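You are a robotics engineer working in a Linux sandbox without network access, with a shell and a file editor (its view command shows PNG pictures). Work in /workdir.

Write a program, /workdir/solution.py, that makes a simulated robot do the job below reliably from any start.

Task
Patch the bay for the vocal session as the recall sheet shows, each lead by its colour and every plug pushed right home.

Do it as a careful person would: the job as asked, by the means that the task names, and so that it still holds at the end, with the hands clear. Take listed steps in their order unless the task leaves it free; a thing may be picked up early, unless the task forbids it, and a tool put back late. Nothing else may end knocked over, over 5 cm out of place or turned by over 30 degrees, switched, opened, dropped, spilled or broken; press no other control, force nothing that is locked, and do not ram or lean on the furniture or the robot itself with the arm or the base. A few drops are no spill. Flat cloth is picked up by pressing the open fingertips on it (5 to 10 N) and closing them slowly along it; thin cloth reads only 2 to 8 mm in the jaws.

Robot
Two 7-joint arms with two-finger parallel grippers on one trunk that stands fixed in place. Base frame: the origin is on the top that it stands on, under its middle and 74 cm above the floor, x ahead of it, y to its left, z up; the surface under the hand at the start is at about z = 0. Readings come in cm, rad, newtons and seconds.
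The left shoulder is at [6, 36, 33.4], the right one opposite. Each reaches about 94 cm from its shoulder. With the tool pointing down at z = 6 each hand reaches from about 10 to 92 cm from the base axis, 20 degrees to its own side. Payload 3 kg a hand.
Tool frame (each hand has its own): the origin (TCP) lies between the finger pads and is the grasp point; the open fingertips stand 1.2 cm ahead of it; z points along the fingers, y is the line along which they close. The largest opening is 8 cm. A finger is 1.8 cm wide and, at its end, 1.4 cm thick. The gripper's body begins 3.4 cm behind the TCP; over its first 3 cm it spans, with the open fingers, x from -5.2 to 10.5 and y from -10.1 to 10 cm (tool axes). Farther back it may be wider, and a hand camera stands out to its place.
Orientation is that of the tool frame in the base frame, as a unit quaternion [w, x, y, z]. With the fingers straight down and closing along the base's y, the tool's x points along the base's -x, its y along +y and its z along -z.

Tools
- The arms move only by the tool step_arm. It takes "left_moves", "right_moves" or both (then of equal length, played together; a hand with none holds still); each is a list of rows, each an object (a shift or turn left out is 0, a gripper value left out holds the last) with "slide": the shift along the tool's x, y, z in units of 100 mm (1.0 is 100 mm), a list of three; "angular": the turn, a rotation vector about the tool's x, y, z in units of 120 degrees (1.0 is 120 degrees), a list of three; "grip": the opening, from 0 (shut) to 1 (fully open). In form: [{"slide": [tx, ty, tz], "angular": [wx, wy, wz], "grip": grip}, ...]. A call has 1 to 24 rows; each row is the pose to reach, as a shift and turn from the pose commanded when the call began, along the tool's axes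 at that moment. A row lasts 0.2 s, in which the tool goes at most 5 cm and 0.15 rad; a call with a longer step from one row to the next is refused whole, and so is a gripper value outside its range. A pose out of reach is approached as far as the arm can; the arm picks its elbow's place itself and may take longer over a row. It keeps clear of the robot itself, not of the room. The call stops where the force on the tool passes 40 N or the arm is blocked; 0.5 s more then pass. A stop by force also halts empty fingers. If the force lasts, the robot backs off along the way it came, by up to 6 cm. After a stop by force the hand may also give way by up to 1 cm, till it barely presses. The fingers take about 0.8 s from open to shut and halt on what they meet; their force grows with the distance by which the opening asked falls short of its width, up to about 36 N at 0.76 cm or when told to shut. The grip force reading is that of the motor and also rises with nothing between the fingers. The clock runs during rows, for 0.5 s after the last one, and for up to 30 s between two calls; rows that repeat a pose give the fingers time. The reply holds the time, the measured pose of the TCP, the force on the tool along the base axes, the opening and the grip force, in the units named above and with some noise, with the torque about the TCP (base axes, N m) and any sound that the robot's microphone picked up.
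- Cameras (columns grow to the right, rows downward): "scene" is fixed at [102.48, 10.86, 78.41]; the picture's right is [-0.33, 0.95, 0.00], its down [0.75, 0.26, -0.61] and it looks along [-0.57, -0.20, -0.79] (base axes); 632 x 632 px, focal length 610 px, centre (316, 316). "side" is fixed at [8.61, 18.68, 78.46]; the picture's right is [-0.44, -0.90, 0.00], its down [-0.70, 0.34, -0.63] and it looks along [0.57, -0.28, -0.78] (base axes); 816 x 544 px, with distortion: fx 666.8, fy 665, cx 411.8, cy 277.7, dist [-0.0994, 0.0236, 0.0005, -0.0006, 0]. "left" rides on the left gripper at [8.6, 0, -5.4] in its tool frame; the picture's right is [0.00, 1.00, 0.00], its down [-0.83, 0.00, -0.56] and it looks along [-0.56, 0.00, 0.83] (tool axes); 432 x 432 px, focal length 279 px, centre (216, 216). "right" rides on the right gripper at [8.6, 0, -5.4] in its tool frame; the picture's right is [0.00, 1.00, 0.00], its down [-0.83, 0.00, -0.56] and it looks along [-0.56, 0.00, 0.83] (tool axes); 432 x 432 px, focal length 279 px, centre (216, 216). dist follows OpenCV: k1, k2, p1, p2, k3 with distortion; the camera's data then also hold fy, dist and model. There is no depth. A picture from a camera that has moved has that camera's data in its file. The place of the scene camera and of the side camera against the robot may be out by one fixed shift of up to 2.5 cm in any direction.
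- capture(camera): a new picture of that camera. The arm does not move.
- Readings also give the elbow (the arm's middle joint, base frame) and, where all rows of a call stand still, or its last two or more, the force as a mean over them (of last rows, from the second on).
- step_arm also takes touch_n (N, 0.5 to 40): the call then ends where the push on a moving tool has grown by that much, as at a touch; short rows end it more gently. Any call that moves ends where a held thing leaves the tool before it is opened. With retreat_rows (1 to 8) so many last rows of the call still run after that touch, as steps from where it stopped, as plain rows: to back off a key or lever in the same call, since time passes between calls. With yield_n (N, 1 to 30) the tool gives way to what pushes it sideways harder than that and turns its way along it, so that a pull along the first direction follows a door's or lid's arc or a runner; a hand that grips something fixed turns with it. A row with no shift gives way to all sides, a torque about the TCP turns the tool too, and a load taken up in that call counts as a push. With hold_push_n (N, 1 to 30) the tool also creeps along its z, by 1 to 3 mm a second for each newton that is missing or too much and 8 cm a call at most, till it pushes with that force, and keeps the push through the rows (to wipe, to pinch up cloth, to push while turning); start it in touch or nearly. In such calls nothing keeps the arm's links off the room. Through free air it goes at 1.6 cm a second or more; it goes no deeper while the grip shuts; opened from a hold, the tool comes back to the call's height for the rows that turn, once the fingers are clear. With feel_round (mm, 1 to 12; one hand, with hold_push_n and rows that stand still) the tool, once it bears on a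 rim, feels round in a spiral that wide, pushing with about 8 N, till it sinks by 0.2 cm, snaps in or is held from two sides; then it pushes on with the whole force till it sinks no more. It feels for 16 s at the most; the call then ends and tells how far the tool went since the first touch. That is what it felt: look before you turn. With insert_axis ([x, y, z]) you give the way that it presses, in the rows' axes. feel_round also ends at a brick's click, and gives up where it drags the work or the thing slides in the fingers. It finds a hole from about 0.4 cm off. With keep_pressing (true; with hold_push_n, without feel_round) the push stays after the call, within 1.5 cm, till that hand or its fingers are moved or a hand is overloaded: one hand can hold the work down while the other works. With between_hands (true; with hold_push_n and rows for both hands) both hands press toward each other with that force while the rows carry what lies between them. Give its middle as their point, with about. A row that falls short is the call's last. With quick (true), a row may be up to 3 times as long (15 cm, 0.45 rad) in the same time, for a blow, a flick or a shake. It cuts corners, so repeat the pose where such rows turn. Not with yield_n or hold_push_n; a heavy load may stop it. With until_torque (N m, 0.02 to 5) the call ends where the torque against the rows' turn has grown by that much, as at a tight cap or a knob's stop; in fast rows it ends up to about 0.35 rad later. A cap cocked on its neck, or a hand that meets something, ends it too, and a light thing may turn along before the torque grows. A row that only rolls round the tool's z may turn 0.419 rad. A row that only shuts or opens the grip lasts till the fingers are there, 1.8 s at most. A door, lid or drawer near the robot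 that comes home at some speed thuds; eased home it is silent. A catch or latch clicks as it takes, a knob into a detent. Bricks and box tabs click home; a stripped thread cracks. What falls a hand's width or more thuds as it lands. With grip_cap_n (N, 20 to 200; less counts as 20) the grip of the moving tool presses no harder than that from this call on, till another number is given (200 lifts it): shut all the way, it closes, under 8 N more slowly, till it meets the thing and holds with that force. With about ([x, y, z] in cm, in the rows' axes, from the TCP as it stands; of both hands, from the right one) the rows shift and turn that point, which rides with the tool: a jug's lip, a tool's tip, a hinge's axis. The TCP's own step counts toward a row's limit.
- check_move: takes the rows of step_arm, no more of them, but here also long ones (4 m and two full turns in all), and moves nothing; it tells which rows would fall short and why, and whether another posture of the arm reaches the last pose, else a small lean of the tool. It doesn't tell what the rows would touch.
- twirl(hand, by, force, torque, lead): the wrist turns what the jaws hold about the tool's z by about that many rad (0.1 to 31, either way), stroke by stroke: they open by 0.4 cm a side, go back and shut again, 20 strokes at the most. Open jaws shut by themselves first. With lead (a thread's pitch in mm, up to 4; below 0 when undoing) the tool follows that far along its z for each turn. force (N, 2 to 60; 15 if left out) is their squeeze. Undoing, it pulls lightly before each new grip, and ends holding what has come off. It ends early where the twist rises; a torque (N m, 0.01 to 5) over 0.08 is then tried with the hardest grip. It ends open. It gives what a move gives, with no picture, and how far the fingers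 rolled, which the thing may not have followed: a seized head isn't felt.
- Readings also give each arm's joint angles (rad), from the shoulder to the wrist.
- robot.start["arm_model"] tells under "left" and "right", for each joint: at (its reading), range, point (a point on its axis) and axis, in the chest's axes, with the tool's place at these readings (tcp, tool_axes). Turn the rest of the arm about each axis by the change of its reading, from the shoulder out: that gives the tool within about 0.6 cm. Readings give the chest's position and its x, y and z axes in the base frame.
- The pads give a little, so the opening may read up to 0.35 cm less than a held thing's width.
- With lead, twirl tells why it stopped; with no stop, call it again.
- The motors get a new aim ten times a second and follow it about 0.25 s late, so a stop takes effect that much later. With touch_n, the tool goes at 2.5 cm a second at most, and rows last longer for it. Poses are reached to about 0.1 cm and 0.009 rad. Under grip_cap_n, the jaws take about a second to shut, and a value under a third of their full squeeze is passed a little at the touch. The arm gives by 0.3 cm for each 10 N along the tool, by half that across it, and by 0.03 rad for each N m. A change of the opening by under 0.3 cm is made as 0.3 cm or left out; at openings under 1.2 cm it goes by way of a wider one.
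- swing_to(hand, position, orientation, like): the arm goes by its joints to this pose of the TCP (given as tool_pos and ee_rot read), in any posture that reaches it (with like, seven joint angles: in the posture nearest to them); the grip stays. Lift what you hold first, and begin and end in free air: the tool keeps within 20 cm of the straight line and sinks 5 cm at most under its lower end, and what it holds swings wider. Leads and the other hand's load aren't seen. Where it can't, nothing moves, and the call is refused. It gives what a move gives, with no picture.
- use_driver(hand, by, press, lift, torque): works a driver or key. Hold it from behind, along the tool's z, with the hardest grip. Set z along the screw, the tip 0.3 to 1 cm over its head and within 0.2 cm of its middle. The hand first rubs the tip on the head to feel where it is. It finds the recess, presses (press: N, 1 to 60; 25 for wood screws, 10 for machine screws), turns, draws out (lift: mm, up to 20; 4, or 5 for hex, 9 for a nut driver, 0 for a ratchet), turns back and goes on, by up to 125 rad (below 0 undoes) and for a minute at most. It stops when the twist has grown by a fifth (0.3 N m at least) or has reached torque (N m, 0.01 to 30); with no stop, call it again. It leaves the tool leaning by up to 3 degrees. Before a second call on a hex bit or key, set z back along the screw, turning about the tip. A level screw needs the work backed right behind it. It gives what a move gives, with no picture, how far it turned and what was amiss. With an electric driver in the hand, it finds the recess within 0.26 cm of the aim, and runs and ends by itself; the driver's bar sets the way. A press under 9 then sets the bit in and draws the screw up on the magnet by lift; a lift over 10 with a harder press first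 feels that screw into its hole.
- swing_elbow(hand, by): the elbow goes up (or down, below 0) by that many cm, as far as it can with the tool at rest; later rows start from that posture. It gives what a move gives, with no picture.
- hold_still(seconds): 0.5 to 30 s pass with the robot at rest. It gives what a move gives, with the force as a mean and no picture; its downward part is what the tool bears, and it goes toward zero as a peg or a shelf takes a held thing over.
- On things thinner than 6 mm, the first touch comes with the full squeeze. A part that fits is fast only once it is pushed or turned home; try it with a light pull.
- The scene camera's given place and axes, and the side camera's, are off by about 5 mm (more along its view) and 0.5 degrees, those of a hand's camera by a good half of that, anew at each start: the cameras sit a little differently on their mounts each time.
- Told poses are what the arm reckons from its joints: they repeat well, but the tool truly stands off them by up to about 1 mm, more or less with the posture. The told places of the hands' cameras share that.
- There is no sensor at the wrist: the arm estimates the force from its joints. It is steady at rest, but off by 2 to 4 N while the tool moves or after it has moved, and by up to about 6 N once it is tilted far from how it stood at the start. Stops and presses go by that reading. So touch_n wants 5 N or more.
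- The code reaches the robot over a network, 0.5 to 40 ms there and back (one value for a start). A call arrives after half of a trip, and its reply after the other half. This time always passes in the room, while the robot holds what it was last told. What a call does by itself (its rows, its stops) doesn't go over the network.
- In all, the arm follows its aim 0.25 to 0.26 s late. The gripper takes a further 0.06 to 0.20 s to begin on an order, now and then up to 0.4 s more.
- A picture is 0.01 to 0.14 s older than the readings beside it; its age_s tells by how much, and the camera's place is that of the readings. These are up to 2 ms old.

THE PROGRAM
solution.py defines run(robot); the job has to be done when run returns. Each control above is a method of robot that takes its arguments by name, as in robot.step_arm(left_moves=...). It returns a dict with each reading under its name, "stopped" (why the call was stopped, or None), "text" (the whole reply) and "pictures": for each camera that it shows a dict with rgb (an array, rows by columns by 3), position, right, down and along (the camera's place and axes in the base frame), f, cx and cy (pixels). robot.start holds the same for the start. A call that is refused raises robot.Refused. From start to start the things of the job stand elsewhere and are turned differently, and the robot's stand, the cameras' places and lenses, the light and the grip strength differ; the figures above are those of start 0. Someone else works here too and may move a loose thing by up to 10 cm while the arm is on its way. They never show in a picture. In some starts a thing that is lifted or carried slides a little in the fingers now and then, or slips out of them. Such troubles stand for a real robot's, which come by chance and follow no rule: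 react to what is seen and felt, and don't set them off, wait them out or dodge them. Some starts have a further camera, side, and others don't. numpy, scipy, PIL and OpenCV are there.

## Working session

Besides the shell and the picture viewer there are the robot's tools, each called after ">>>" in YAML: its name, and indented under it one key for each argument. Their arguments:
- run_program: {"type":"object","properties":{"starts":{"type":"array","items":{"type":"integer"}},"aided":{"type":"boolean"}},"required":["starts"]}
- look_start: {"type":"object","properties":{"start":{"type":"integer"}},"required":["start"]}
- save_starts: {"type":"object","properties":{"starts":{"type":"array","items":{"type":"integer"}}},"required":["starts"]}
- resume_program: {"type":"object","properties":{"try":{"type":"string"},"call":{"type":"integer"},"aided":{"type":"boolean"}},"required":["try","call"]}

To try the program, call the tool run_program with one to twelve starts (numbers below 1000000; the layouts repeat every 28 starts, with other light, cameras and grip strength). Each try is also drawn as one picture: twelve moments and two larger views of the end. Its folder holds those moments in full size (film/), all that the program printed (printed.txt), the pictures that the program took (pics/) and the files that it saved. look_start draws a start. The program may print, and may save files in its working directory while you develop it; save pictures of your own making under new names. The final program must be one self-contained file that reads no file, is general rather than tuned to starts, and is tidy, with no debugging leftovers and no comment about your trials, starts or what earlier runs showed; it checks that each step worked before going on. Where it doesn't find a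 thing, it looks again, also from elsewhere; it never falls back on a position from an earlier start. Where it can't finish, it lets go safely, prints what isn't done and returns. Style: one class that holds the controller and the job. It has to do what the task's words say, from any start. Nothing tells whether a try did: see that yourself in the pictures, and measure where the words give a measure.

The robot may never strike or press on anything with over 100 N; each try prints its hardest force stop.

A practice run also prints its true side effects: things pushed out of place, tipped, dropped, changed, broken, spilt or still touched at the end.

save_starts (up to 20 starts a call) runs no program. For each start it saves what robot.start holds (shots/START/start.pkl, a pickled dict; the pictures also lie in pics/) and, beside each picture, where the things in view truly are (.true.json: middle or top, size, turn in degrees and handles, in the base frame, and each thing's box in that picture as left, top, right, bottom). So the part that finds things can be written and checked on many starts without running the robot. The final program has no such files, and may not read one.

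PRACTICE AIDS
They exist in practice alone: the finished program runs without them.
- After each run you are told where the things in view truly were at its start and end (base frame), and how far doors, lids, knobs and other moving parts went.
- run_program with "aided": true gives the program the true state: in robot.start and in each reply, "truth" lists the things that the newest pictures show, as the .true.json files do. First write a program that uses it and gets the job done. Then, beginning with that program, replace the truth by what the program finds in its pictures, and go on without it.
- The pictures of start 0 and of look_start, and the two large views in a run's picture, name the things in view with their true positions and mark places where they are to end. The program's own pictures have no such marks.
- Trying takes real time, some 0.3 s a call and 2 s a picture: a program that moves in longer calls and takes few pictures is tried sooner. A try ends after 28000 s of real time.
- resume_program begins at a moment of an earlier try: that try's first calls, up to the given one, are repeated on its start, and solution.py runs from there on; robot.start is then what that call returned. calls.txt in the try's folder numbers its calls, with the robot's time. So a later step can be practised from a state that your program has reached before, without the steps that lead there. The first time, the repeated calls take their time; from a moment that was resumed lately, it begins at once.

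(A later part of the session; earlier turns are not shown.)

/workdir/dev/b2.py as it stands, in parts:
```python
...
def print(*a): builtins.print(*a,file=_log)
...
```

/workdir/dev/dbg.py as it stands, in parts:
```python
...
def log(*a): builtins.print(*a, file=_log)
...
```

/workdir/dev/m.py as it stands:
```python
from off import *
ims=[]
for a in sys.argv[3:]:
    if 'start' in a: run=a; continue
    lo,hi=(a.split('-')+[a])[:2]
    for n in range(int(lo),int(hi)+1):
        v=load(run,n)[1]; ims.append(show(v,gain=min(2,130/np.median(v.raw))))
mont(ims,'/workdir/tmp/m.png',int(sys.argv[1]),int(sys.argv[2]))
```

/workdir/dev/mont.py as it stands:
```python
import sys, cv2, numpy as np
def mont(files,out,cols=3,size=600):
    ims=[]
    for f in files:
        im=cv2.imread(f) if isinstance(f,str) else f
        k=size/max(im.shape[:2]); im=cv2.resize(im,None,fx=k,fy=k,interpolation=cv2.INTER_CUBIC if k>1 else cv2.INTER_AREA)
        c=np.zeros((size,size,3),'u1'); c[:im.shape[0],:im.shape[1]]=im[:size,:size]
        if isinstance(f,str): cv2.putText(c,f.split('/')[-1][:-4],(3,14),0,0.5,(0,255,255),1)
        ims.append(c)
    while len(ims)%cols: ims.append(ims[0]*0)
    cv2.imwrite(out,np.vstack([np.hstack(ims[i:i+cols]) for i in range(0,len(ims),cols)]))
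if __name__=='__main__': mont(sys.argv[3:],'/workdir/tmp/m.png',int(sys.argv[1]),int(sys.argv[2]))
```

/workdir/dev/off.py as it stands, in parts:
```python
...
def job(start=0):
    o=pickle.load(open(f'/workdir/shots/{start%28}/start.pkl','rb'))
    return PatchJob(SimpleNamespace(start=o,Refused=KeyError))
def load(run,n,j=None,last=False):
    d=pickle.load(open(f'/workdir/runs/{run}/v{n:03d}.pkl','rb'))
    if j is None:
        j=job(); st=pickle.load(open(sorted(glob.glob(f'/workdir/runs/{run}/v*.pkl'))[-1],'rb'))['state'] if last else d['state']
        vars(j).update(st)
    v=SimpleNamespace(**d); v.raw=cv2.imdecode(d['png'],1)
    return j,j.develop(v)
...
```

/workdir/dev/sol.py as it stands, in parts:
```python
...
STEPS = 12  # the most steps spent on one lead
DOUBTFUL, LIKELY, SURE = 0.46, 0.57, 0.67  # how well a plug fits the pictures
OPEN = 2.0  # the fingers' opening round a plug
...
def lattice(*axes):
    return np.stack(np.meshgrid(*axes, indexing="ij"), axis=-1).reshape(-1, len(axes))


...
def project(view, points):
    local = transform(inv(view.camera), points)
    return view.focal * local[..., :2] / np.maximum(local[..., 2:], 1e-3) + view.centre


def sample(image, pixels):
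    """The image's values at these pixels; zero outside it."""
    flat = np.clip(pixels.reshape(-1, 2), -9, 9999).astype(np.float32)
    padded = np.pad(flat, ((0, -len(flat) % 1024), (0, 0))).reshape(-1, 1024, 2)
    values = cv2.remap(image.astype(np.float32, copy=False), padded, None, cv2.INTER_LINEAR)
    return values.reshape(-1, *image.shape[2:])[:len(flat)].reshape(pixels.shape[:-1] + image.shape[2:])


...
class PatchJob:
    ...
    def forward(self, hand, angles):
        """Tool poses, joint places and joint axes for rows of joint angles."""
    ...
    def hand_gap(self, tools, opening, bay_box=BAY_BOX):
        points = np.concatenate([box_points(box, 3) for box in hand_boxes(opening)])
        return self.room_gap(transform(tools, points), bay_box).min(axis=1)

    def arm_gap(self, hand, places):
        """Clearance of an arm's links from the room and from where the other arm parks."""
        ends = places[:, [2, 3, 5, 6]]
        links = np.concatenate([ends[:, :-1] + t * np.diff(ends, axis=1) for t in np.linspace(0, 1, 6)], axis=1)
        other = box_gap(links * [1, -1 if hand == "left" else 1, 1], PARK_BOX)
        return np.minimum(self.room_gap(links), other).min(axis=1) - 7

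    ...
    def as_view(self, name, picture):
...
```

```bash
cd /workdir/dev; grep -E "#(95[7-9]|96[0-2]|98[2-9]|99[0-9]|10[01][0-9]) " ../runs/027_start101/log.txt | cut -c1-140 | grep -v "ho \|ca " | head -36; cat > q9.py <<'E'
from off import *
import re
j=job(101); vars(j).update(pickle.load(open('/workdir/runs/027_start101/s956.pkl','rb')))
for l in open('/workdir/runs/027_start101/log.txt'):
    if 'blocked' in l and '#' in l or '#982 st' in l:
        a=np.array(eval(l[l.rindex('['):])); t,p,_=j.forward('right',a[None])
        print(l[3:12],j.arm_gap('right',p),j.hand_gap(t,2),p[0,[3,5,6]].round(0).tolist())
E
python3 q9.py; grep -n "wall" /workdir/shots/0/*.json /workdir/shots/0/pics/*.json 2>/dev/null | head -3
```

```text
   #957 st r (49.68,-28.18,24.87) F2 w2.57   | t2026 [0.0, -0.1, 0.1, 2.4, 0.3, 1.0, -0.2]
   #958 sw r (60.78,-35.30,28.73) F2 w2.57   | t2028 [-0.1, -0.1, 0.1, 2.3, -0.1, 0.6, -0.1]
   #959 sw r (49.22,-24.96,15.94) F5 w2.57   | t2030 [-0.3, 0.0, 0.3, 2.8, -0.8, -0.2, 0.4]
 * #960 st r (51.71,-23.90,11.02) F15 w2.54   | t2031 [-0.0, 0.3, 0.2, 2.7, -0.2, -0.3, -0.0]
 * #961 st r (51.66,-23.83,10.99) F12 w1.86   | t2032 [-0.0, 0.3, 0.2, 2.7, -0.2, -0.3, -0.0]
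   #962 st r (52.97,-23.42,8.03) F7 w2.08   | t2035 [0.1, 0.4, 0.1, 2.7, -0.1, -0.4, -0.1]
 * #982 st r (53.00,-23.42,7.93) F4 w1.30 sank (0.02,-0.08,-0.02) | t2130 [-0.0, 0.4, 0.2, 2.7, -0.2, -0.4, -0.1]
> recover  #982 v159
   #983 st r (52.99,-23.44,7.94) F5 w1.98   | t2131 [-0.0, 0.4, 0.2, 2.7, -0.2, -0.4, -0.1]
   #984 st r (51.70,-24.09,12.53) F4 w2.01   | t2134 [-0.2, 0.2, 0.3, 2.7, -0.4, -0.3, 0.1]
 * #985 st r (49.60,-25.01,21.82) F2 w2.01 the arm was blocked   | t2139 [-1.9, 0.4, 1.9, 2.7, -1.0, 0.2, 0.5]
> unhook  #985 v159
   #986 st r (49.58,-24.97,20.33) F3 w2.01   | t2141 [-1.8, 0.3, 1.8, 2.7, -1.0, 0.1, 0.5]
   #987 st r (46.85,-26.20,20.32) F3 w3.01   | t2142 [-2.0, 0.4, 1.9, 2.8, -1.1, 0.1, 0.6]
 * #988 st r (46.71,-26.31,20.96) F2 w3.01 the arm was blocked   | t2144 [-2.0, 0.4, 2.0, 2.8, -1.1, 0.1, 0.5]
   #989 st r (46.67,-26.32,19.43) F3 w3.01   | t2146 [-2.0, 0.3, 1.9, 2.8, -1.1, 0.0, 0.6]
   #990 st r (44.01,-27.56,19.43) F3 w3.01   | t2147 [-2.2, 0.4, 2.1, 2.9, -1.2, 0.0, 0.6]
 * #991 st r (43.72,-27.67,20.20) F2 w3.01 the arm was blocked   | t2148 [-2.2, 0.4, 2.1, 2.9, -1.2, 0.1, 0.6]
   #992 st r (43.76,-27.66,18.73) F4 w3.01   | t2150 [-2.2, 0.3, 2.1, 2.9, -1.2, -0.0, 0.6]
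   #993 st r (45.02,-30.41,18.74) F3 w3.01   | t2152 [-2.2, 0.4, 1.9, 2.9, -1.1, 0.0, 0.4]
 * #994 st r (44.57,-30.36,19.05) F2 w3.01 the arm was blocked   | t2154 [-2.2, 0.4, 2.0, 2.9, -1.1, 0.1, 0.4]
   #995 st r (44.55,-30.38,17.56) F3 w3.01   | t2155 [-2.2, 0.3, 2.0, 2.9, -1.1, -0.1, 0.4]
   #996 st r (43.34,-27.64,17.61) F4 w3.01   | t2156 [-2.3, 0.2, 2.2, 2.9, -1.1, -0.1, 0.6]
 * #997 st r (42.52,-28.00,20.35) F2 w3.01 the arm was blocked   | t2159 [-2.4, 0.4, 2.2, 3.0, -1.0, 0.1, 0.4]
   #998 st r (42.54,-27.99,18.85) F3 w3.01   | t2161 [-2.4, 0.3, 2.2, 3.0, -1.1, 0.0, 0.5]
   #999 st r (45.20,-26.71,18.86) F2 w3.01   | t2162 [-2.2, 0.3, 2.1, 2.9, -1.0, -0.0, 0.5]
 * #1000 st r (44.55,-27.04,21.63) F3 w3.01 the arm was blocked   | t2164 [-2.2, 0.5, 2.2, 2.9, -1.0, 0.2, 0.4]
   #1001 st r (44.60,-27.03,20.20) F2 w3.01   | t2165 [-2.2, 0.4, 2.1, 2.9, -1.0, 0.1, 0.5]
   #1002 st r (41.90,-28.38,20.14) F1 w3.01   | t2167 [-2.3, 0.5, 2.2, 3.0, -1.1, 0.1, 0.5]
 * #1003 st r (41.67,-28.32,19.99) F1 w3.01 the arm was blocked   | t2169 [-2.4, 0.5, 2.2, 3.0, -1.0, 0.1, 0.4]
 * #1004 sw r (45.92,-28.89,21.24) F1 w3.01 the arm was blocked  | t2172 [-2.2, 0.4, 2.2, 2.8, -0.9, 0.3, 0.3]
> recover  #1004 v159
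   #1005 st r (45.92,-28.90,21.23) F1 w3.01   | t2173 [-2.2, 0.4, 2.2, 2.8, -0.9, 0.3, 0.3]
 * #1006 st r (45.69,-28.94,22.14) F1 w3.01 the arm was blocked   | t2175 [-2.3, 0.5, 2.3, 2.9, -0.8, 0.3, 0.2]
 * #1007 st r (45.45,-29.07,23.06) F1 w3.01 the arm was blocked   | t2177 [-2.3, 0.5, 2.3, 2.9, -0.8, 0.4, 0.2]
> unhook  #1007 v159
#982 st r [1.52] [0.4] [[26.0, -34.0, 59.0], [35.0, -30.0, 22.0], [47.0, -24.0, 16.0]]
#985 st r [4.98] [7.58] [[10.0, -48.0, 64.0], [38.0, -37.0, 38.0], [47.0, -28.0, 32.0]]
#988 st r [3.81] [7.33] [[9.0, -47.0, 64.0], [35.0, -36.0, 36.0], [43.0, -27.0, 31.0]]
#991 st r [1.04] [3.8] [[7.0, -47.0, 64.0], [32.0, -38.0, 35.0], [40.0, -29.0, 29.0]]
#994 st r [-0.84] [0.63] [[7.0, -48.0, 64.0], [31.0, -41.0, 34.0], [41.0, -32.0, 28.0]]
#997 st r [-1.33] [-0.51] [[5.0, -46.0, 64.0], [28.0, -40.0, 34.0], [38.0, -32.0, 27.0]]
#1000 st  [4.11] [6.35] [[5.0, -49.0, 63.0], [31.0, -36.0, 37.0], [40.0, -27.0, 32.0]]
#1003 st  [-0.05] [1.54] [[2.0, -48.0, 63.0], [28.0, -40.0, 35.0], [38.0, -32.0, 30.0]]
#1004 sw  [5.15] [4.82] [[7.0, -46.0, 64.0], [35.0, -36.0, 38.0], [44.0, -29.0, 31.0]]
#1006 st  [4.79] [4.76] [[4.0, -48.0, 64.0], [31.0, -36.0, 38.0], [41.0, -29.0, 32.0]]
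#1007 st  [4.59] [3.6] [[4.0, -48.0, 64.0], [31.0, -36.0, 38.0], [41.0, -30.0, 30.0]]
#1009 st  [3.27] [2.37] [[3.0, -47.0, 64.0], [31.0, -39.0, 38.0], [41.0, -32.0, 32.0]]
#1010 st  [3.77] [2.32] [[1.0, -46.0, 64.0], [31.0, -39.0, 39.0], [42.0, -33.0, 33.0]]
#1012 st  [1.35] [0.73] [[3.0, -47.0, 64.0], [28.0, -38.0, 36.0], [37.0, -31.0, 28.0]]
#1013 st  [1.72] [0.94] [[1.0, -46.0, 64.0], [28.0, -38.0, 37.0], [38.0, -32.0, 29.0]]
#1016 st  [3.29] [1.53] [[3.0, -47.0, 64.0], [31.0, -39.0, 38.0], [41.0, -32.0, 31.0]]
#1019 st  [1.35] [1.26] [[3.0, -47.0, 64.0], [28.0, -38.0, 36.0], [37.0, -31.0, 28.0]]
#1022 st  [4.79] [4.93] [[4.0, -48.0, 64.0], [31.0, -36.0, 38.0], [41.0, -29.0, 31.0]]
#1024 st  [-0.59] [-1.11] [[2.0, -48.0, 63.0], [28.0, -40.0, 35.0], [37.0, -33.0, 27.0]]
#1025 st  [1.37] [0.9] [[3.0, -47.0, 64.0], [28.0, -38.0, 36.0], [37.0, -30.0, 28.0]]
#1027 st  [1.37] [0.9] [[3.0, -47.0, 64.0], [28.0, -38.0, 36.0], [37.0, -30.0, 28.0]]
#1028 st  [1.75] [0.59] [[1.0, -46.0, 64.0], [28.0, -38.0, 37.0], [38.0, -31.0, 29.0]]
#1030 st  [-0.14] [-1.13] [[1.0, -47.0, 64.0], [28.0, -40.0, 36.0], [37.0, -33.0, 28.0]]
#1031 st  [-0.08] [-1.56] [[1.0, -47.0, 64.0], [28.0, -40.0, 36.0], [37.0, -33.0, 28.0]]
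#1035 sw  [5.83] [2.61] [[7.0, -46.0, 64.0], [37.0, -37.0, 41.0], [46.0, -33.0, 32.0]]
#1037 st  [7.23] [3.67] [[4.0, -48.0, 64.0], [36.0, -38.0, 44.0], [46.0, -33.0, 36.0]]
#1038 st  [6.97] [3.1] [[3.0, -47.0, 64.0], [36.0, -38.0, 45.0], [46.0, -34.0, 36.0]]
#1040 st  [4.71] [1.02] [[3.0, -47.0, 64.0], [36.0, -41.0, 44.0], [46.0, -37.0, 36.0]]
#1041 st  [5.32] [2.11] [[1.0, -46.0, 64.0], [35.0, -41.0, 45.0], [46.0, -38.0, 37.0]]
#1043 st  [3.36] [-0.32] [[1.0, -46.0, 64.0], [33.0, -40.0, 42.0], [43.0, -36.0, 33.0]]
#1044 st  [3.36] [-0.32] [[1.0, -46.0, 64.0], [33.0, -40.0, 42.0], [43.0, -36.0, 33.0]]
#1045 st  [3.36] [-0.32] [[1.0, -46.0, 64.0], [33.0, -40.0, 42.0], [43.0, -36.0, 33.0]]
#1047 st  [4.71] [1.09] [[3.0, -47.0, 64.0], [36.0, -41.0, 44.0], [46.0, -37.0, 36.0]]
#1050 st  [0.1] [-2.03] [[1.0, -47.0, 64.0], [33.0, -43.0, 41.0], [43.0, -39.0, 32.0]]
#1053 st  [8.23] [4.15] [[3.0, -47.0, 64.0], [36.0, -38.0, 45.0], [46.0, -34.0, 37.0]]
#1055 st  [6.05] [2.28] [[3.0, -47.0, 64.0], [34.0, -37.0, 42.0], [43.0, -33.0, 33.0]]
#1056 st  [3.36] [-0.32] [[1.0, -46.0, 64.0], [33.0, -40.0, 42.0], [43.0, -36.0, 33.0]]
#1059 st  [3.36] [-0.32] [[1.0, -46.0, 64.0], [33.0, -40.0, 42.0], [43.0, -36.0, 33.0]]
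#1060 st  [7.66] [3.93] [[-1.0, -47.0, 63.0], [32.0, -38.0, 45.0], [43.0, -33.0, 37.0]]
#1061 st  [3.36] [-0.32] [[1.0, -46.0, 64.0], [33.0, -40.0, 42.0], [43.0, -36.0, 33.0]]
#1062 st  [5.02] [1.21] [[-1.0, -48.0, 63.0], [33.0, -40.0, 44.0], [43.0, -36.0, 36.0]]
#1063 st  [4.98] [1.11] [[-1.0, -48.0, 63.0], [33.0, -40.0, 44.0], [43.0, -36.0, 36.0]]
#1065 st  [3.39] [-0.61] [[1.0, -46.0, 64.0], [33.0, -40.0, 42.0], [43.0, -36.0, 33.0]]
#1066 st  [4.98] [1.11] [[-1.0, -48.0, 63.0], [33.0, -40.0, 44.0], [43.0, -36.0, 36.0]]
#1068 st  [0.1] [-2.03] [[1.0, -47.0, 64.0], [33.0, -43.0, 41.0], [43.0, -39.0, 32.0]]
#1069 st  [3.39] [-0.61] [[1.0, -46.0, 64.0], [33.0, -40.0, 42.0], [43.0, -36.0, 33.0]]
#1070 st  [3.08] [-0.69] [[3.0, -47.0, 64.0], [34.0, -40.0, 41.0], [43.0, -36.0, 32.0]]
#1071 st  [0.1] [-2.03] [[1.0, -47.0, 64.0], [33.0, -43.0, 41.0], [43.0, -39.0, 32.0]]
#1072 st  [1.87] [-0.58] [[-1.0, -49.0, 63.0], [32.0, -43.0, 43.0], [43.0, -39.0, 35.0]]
#1073 st  [1.87] [-0.58] [[-1.0, -49.0, 63.0], [32.0, -43.0, 43.0], [43.0, -39.0, 35.0]]
#1074 st  [3.39] [-0.61] [[1.0, -46.0, 64.0], [33.0, -40.0, 42.0], [43.0, -36.0, 33.0]]
#1075 st  [3.39] [-0.61] [[1.0, -46.0, 64.0], [33.0, -40.0, 42.0], [43.0, -36.0, 33.0]]
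#1076 st  [3.39] [-0.61] [[1.0, -46.0, 64.0], [33.0, -40.0, 42.0], [43.0, -36.0, 33.0]]
#1077 st  [0.51] [-2.43] [[-1.0, -49.0, 63.0], [30.0, -42.0, 40.0], [40.0, -37.0, 31.0]]
#1078 st  [1.79] [-2.02] [[1.0, -46.0, 64.0], [31.0, -39.0, 39.0], [40.0, -35.0, 29.0]]
#1079 sw  [3.05] [-0.71] [[3.0, -47.0, 64.0], [34.0, -40.0, 41.0], [43.0, -36.0, 32.0]]
#1081 st  [3.01] [-0.52] [[3.0, -47.0, 64.0], [34.0, -40.0, 41.0], [43.0, -36.0, 32.0]]
#1082 st  [3.36] [-0.65] [[1.0, -46.0, 64.0], [33.0, -40.0, 42.0], [43.0, -36.0, 33.0]]
#1084 st  [0.04] [-2.02] [[1.0, -47.0, 64.0], [33.0, -43.0, 41.0], [43.0, -39.0, 32.0]]
#1085 st  [3.36] [-0.65] [[1.0, -46.0, 64.0], [33.0, -40.0, 42.0], [43.0, -36.0, 33.0]]
#1086 st  [0.1] [-2.03] [[1.0, -47.0, 64.0], [33.0, -43.0, 41.0], [43.0, -39.0, 32.0]]
#1087 st  [0.04] [-1.97] [[1.0, -47.0, 64.0], [33.0, -43.0, 41.0], [43.0, -39.0, 32.0]]
#1088 st  [3.36] [-0.65] [[1.0, -46.0, 64.0], [33.0, -40.0, 42.0], [43.0, -36.0, 33.0]]
#1089 st  [0.1] [-2.03] [[1.0, -47.0, 64.0], [33.0, -43.0, 41.0], [43.0, -39.0, 32.0]]
#1090 st  [0.04] [-1.97] [[1.0, -47.0, 64.0], [33.0, -43.0, 41.0], [43.0, -39.0, 32.0]]
#1091 st  [-0.89] [-2.34] [[0.0, -46.0, 64.0], [33.0, -43.0, 42.0], [42.0, -41.0, 32.0]]
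#1092 st  [-1.13] [-2.56] [[1.0, -47.0, 64.0], [33.0, -43.0, 41.0], [42.0, -40.0, 31.0]]
#1093 st  [3.36] [-0.32] [[1.0, -46.0, 64.0], [33.0, -40.0, 42.0], [43.0, -36.0, 33.0]]
#1094 st  [1.25] [-0.29] [[-2.0, -47.0, 63.0], [32.0, -43.0, 44.0], [42.0, -41.0, 35.0]]
#1096 st  [0.1] [-2.03] [[1.0, -47.0, 64.0], [33.0, -43.0, 41.0], [43.0, -39.0, 32.0]]
#1097 st  [3.36] [-0.65] [[1.0, -46.0, 64.0], [33.0, -40.0, 42.0], [43.0, -36.0, 33.0]]
#1099 st  [-0.91] [-3.94] [[1.0, -47.0, 64.0], [31.0, -41.0, 38.0], [40.0, -38.0, 28.0]]
#1100 st  [-0.91] [-3.94] [[1.0, -47.0, 64.0], [31.0, -41.0, 38.0], [40.0, -38.0, 28.0]]
#1102 st  [-0.87] [-3.27] [[0.0, -46.0, 64.0], [30.0, -41.0, 39.0], [40.0, -38.0, 29.0]]
#1103 st  [-0.55] [-2.02] [[-2.0, -47.0, 63.0], [30.0, -42.0, 41.0], [39.0, -39.0, 31.0]]
#1104 st  [0.67] [-1.99] [[-2.0, -47.0, 63.0], [30.0, -42.0, 41.0], [40.0, -38.0, 32.0]]
#1105 st  [-0.56] [-1.95] [[-2.0, -47.0, 63.0], [30.0, -42.0, 41.0], [39.0, -39.0, 31.0]]
#1106 st  [-3.18] [-4.52] [[-3.0, -46.0, 63.0], [29.0, -44.0, 41.0], [39.0, -42.0, 31.0]]
#1107 st  [-0.56] [-1.95] [[-2.0, -47.0, 63.0], [30.0, -42.0, 41.0], [39.0, -39.0, 31.0]]
#1108 st  [-0.56] [-1.95] [[-2.0, -47.0, 63.0], [30.0, -42.0, 41.0], [39.0, -39.0, 31.0]]
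#1109 st  [-0.54] [-1.75] [[-3.0, -46.0, 63.0], [30.0, -42.0, 42.0], [39.0, -39.0, 32.0]]
#1111 st  [-0.56] [-1.95] [[-2.0, -47.0, 63.0], [30.0, -42.0, 41.0], [39.0, -39.0, 31.0]]
#1112 st  [-3.18] [-4.52] [[-3.0, -46.0, 63.0], [29.0, -44.0, 41.0], [39.0, -42.0, 31.0]]
#1114 st  [-3.19] [-4.77] [[-3.0, -46.0, 63.0], [29.0, -44.0, 41.0], [39.0, -42.0, 31.0]]
#1115 st  [-0.56] [-1.95] [[-2.0, -47.0, 63.0], [30.0, -42.0, 41.0], [39.0, -39.0, 31.0]]
#1116 st  [-0.56] [-1.95] [[-2.0, -47.0, 63.0], [30.0, -42.0, 41.0], [39.0, -39.0, 31.0]]
#1117 st  [-0.56] [-1.95] [[-2.0, -47.0, 63.0], [30.0, -42.0, 41.0], [39.0, -39.0, 31.0]]
#1118 st  [-3.19] [-4.77] [[-3.0, -46.0, 63.0], [29.0, -44.0, 41.0], [39.0, -42.0, 31.0]]
#1119 st  [-0.56] [-1.94] [[-2.0, -47.0, 63.0], [30.0, -42.0, 41.0], [39.0, -39.0, 31.0]]
#1120 st  [-3.19] [-5.06] [[-3.0, -46.0, 63.0], [29.0, -44.0, 41.0], [39.0, -42.0, 31.0]]
#1121 st  [-3.19] [-4.77] [[-3.0, -46.0, 63.0], [29.0, -44.0, 41.0], [39.0, -42.0, 31.0]]
```

```bash
cd /workdir/dev; cat > el.py <<'E'
from off import *
j=job(0); R=[]
for p in sorted(glob.glob('/workdir/runs/%s_*/log.txt'%sys.argv[1])):
    L=[l for l in open(p) if '#' in l[:5] and (' st r ' in l or ' sw r ' in l) and l.rstrip().endswith(']')]
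    if not L: continue
    A=np.array([eval(l[l.rindex('['):]) for l in L]); P=j.forward('right',A)[1]
    y=P[:,[3,5],1].min(1); k=y.argmin()
    R.append((y[k],p.split('/')[-2],P[k,3].round(),P[k,5].round(),L[k][3:34],A[k][:3],sum('blocked' in l for l in L)))
for r in sorted(R,key=lambda r:r[0])[:int(sys.argv[2])]: print('%.1f'%r[0],*r[1:])
print(np.median([r[0] for r in R]))
E
python3 el.py '0[12][6789]' 12; python3 m.py 2 600 027_start101 0 47
```

```text
-56.2 026_start4 [ 20. -56.  55.] [ 42. -25.  49.] #409 st r (42.29,-24.99,27.64)  [-1.3  0.9  1.9] 1
-53.0 027_start116 [ 21. -53.  57.] [ 40. -21.  44.] #466 st r (48.35,-18.88,23.52)  [-1.2  0.8  1.8] 0
-51.9 027_start120 [ 26. -52.  54.] [ 42. -18.  43.] #436 st r (48.61,-13.71,22.94)  [-1.   0.9  1.7] 3
-50.6 027_start115 [ 13. -51.  62.] [ 34. -24.  43.] #472 st r (42.66,-18.96,23.60)  [-1.6  0.6  2.1] 0
-50.1 019_start23 [ 25. -50.  56.] [ 41. -17.  43.] #532 st r (48.54,-13.92,23.47)  [-1.   0.8  1.7] 0
-50.1 026_start27 [ 25. -50.  56.] [ 41. -17.  43.] #443 st r (48.37,-13.92,23.52)  [-1.   0.8  1.7] 0
-50.1 019_start3 [ 12. -50.  62.] [ 32. -21.  44.] #439 st r (42.16,-19.03,23.58)  [-1.6  0.6  2.2] 0
-49.5 027_start101 [  0. -50.  63.] [ 33. -40.  43.] #1064 st r (45.86,-37.41,23.87) [-2.4  0.6  2.3] 90
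-47.3 016_start6 [ 28. -47.  54.] [ 54. -20.  44.] #422 sw r (49.02,-18.78,23.47)  [-0.8  0.8  1.4] 0
-47.2 017_start5 [ 25. -47.  57.] [ 51. -19.  46.] #283 sw r (47.27,-20.12,23.51)  [-0.9  0.7  1.5] 0
-47.2 018_start4 [ 25. -47.  57.] [ 51. -19.  46.] #167 st r (57.57,-19.04,23.50)  [-0.9  0.7  1.5] 0
-47.2 018_start5 [ 25. -47.  57.] [ 51. -19.  46.] #264 sw r (47.35,-20.08,23.52)  [-0.9  0.7  1.5] 0
-43.61045858143149
```

View /workdir/tmp/m.png

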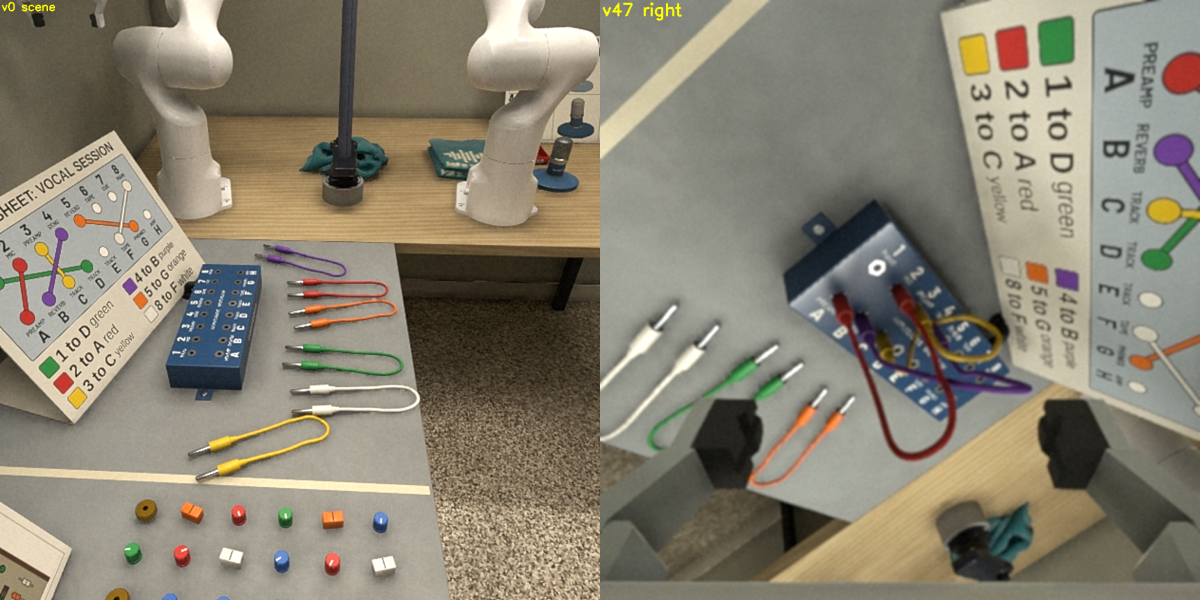

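```bash
cd /workdir/dev; grep -B22 -A4 -m1 "blocked" ../runs/027_start120/log.txt | grep -E "^(..)? ?#|^[<>!]" | grep -v " ho \| ca " | cut -c1-140|tail -18; grep "blocked" ../runs/027_start120/log.txt | cut -c1-140; echo;  grep -B12 -A3 -m1 "blocked" ../runs/026_start4/log.txt | grep -E "^(..)? ?#|^[<>!]" | cut -c1-140 | tail -9; python3 -c "
from off import *
j=job(0); a=j.arms['right']; print(a.points,a.low,a.high)"
```

```text
   #422 sw l (59.90,-4.19,9.72) F3 w8.00   | t875 [0.1, 0.8, 0.4, 1.9, 1.6, 0.8, 1.3]
< find ([[49.38,-13.4,2.57],[-0.26,-0.51,0.82]]) TRUE 49.2,-13.6,2.8/35 53.6,-18.9,5.4/1
< reach G(r s44 c5/0 at[49.4,-13.4,2.6] side[-0.2,0.9,0.5]) (0, 0)
   #425 st r (31.99,-44.05,45.00) F1 w2.58   | t879 [-0.2, -0.9, -0.0, 2.5, -0.0, 1.5, -0.3]
   #426 sw l (31.99,44.00,45.04) F2 w8.00   | t882 [-0.2, -0.9, -0.1, 2.5, -0.0, 1.5, -0.2]
   #427 sw r (40.94,-0.66,28.36) F1 w2.58   | t887 [0.3, 0.1, 0.7, 2.1, -0.6, 1.3, -2.7]
   #428 sw r (46.86,-7.23,10.62) F1 w2.58   | t888 [-0.2, 0.4, 0.9, 2.4, -1.2, 0.8, -3.1]
   #429 st r (48.05,-11.65,6.72) F1 w2.58   | t890 [-0.2, 0.5, 0.8, 2.4, -1.3, 0.7, -3.0]
   #432 st r (48.04,-11.66,6.73) F2 w1.98   | t892 [-0.2, 0.5, 0.8, 2.4, -1.3, 0.7, -3.0]
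   #433 st r (48.74,-13.88,4.93) F1 w1.98   | t894 [-0.2, 0.5, 0.7, 2.4, -1.4, 0.7, -3.0]
   #434 st r (48.66,-13.97,4.94) F1 w1.23   | t895 [-0.2, 0.5, 0.7, 2.4, -1.4, 0.7, -3.0]
   #435 st r (48.68,-12.44,9.96) F2 w1.23   | t896 [-0.3, 0.4, 0.8, 2.4, -1.2, 0.7, -3.2]
 * #436 st r (48.61,-13.71,22.94) F2 w1.23 the arm was blocked   | t904 [-1.0, 0.9, 1.7, 2.4, -1.3, 1.3, -3.2]
   #437 st r (48.53,-8.67,19.93) F2 w1.23   | t906 [-0.8, 0.8, 1.6, 2.3, -1.3, 1.3, -3.2]
 * #438 st r (48.63,-13.70,23.48) F1 w1.23 the arm was blocked   | t910 [-1.0, 0.8, 1.7, 2.4, -1.3, 1.3, -3.3]
 * #439 st r (47.55,-13.61,22.89) F2 w1.23 the arm was blocked   | t911 [-1.0, 0.8, 1.7, 2.4, -1.3, 1.3, -3.2]
   #440 st r (48.71,-13.78,23.66) F1 w1.23   | t912 [-1.0, 0.8, 1.7, 2.4, -1.3, 1.3, -3.3]
 * #436 st r (48.61,-13.71,22.94) F2 w1.23 the arm was blocked   | t904 [-1.0, 0.9, 1.7, 2.4, -1.3, 1.3, -3.2]
 * #438 st r (48.63,-13.70,23.48) F1 w1.23 the arm was blocked   | t910 [-1.0, 0.8, 1.7, 2.4, -1.3, 1.3, -3.3]
 * #439 st r (47.55,-13.61,22.89) F2 w1.23 the arm was blocked   | t911 [-1.0, 0.8, 1.7, 2.4, -1.3, 1.3, -3.2]

   #395 st r (41.48,-27.42,11.64) F2 w1.26   | t822 [-0.9, 1.0, 1.4, 2.4, -1.1, 1.8, -3.1]
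< held v68 p45(1.06,-0.01,2.17) -> p44(0.99,-0.02,2.18) TRUE 
< carry S(h-20 c16 staged)
   #398 st r (41.47,-27.35,10.61) F1 w1.26   | t825 [-0.9, 1.0, 1.3, 2.4, -1.2, 1.8, -3.0]
 * #399 st r (41.57,-27.38,9.15) F3 w1.31 sank (0.11,0.01,-0.18) | t837 [-0.8, 1.0, 1.3, 2.4, -1.2, 1.7, -3.0]
   #400 st r (41.59,-27.35,9.26) F1 w2.02   | t839 [-0.8, 1.0, 1.3, 2.4, -1.2, 1.7, -3.0]
 * #401 st r (41.45,-27.30,9.24) F3 w2.02 the arm was blocked   | t842 [-1.1, 0.9, 1.4, 2.5, -1.2, 1.5, -3.1]
   #402 st r (41.44,-27.30,9.24) F3 w1.28   | t843 [-1.1, 0.9, 1.4, 2.5, -1.2, 1.5, -3.1]
 * #403 st r (41.43,-27.21,7.47) F1 w1.30 sank (0.00,0.09,-1.58) | t848 [-1.1, 0.9, 1.4, 2.5, -1.3, 1.4, -3.0]
[[  6.   -36.02  33.39]
 [  6.   -36.02  33.39]
 [  2.66 -36.07  64.82]
 [ 10.86 -35.89  65.69]
 [ 46.84 -35.11  49.96]
 [ 46.84 -35.11  49.96]
 [ 55.65 -34.92  39.27]] [-2.86 -1.73 -2.86  0.1  -2.86 -0.58 -3.65] [2.86 1.73 2.86 3.04 2.86 3.12 2.08]
```

```bash
cd /workdir/dev; cat > q10.py <<'E'
from off import *
ims=[]
for s in range(28):
    j=job(s); v=j.as_view('scene',j.robot.start['pictures']['scene'])
    xs=np.arange(-25,40,.25); ys=np.arange(-72,-45,.25)
    P=lattice(xs,ys,[0]); im=sample(v.raw,project(v,P)).reshape(len(xs),len(ys),3)[...,::-1]
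    im=np.ascontiguousarray(np.clip(im*110/np.median(im[im>0]),0,255).astype('u1'))
    for y in (-65,-60,-55): cv2.line(im,(int((y+72)*4),0),(int((y+72)*4),25),(0,0,255),1)
    cv2.putText(im,str(s),(70,250),0,.6,(0,255,255),2); im[:,-1]=255; ims.append(im)
cv2.imwrite('/workdir/tmp/m.png',np.vstack([np.hstack(ims[:14]),np.hstack(ims[14:])]))
E
python3 q10.py
```

```text
(no output)
```

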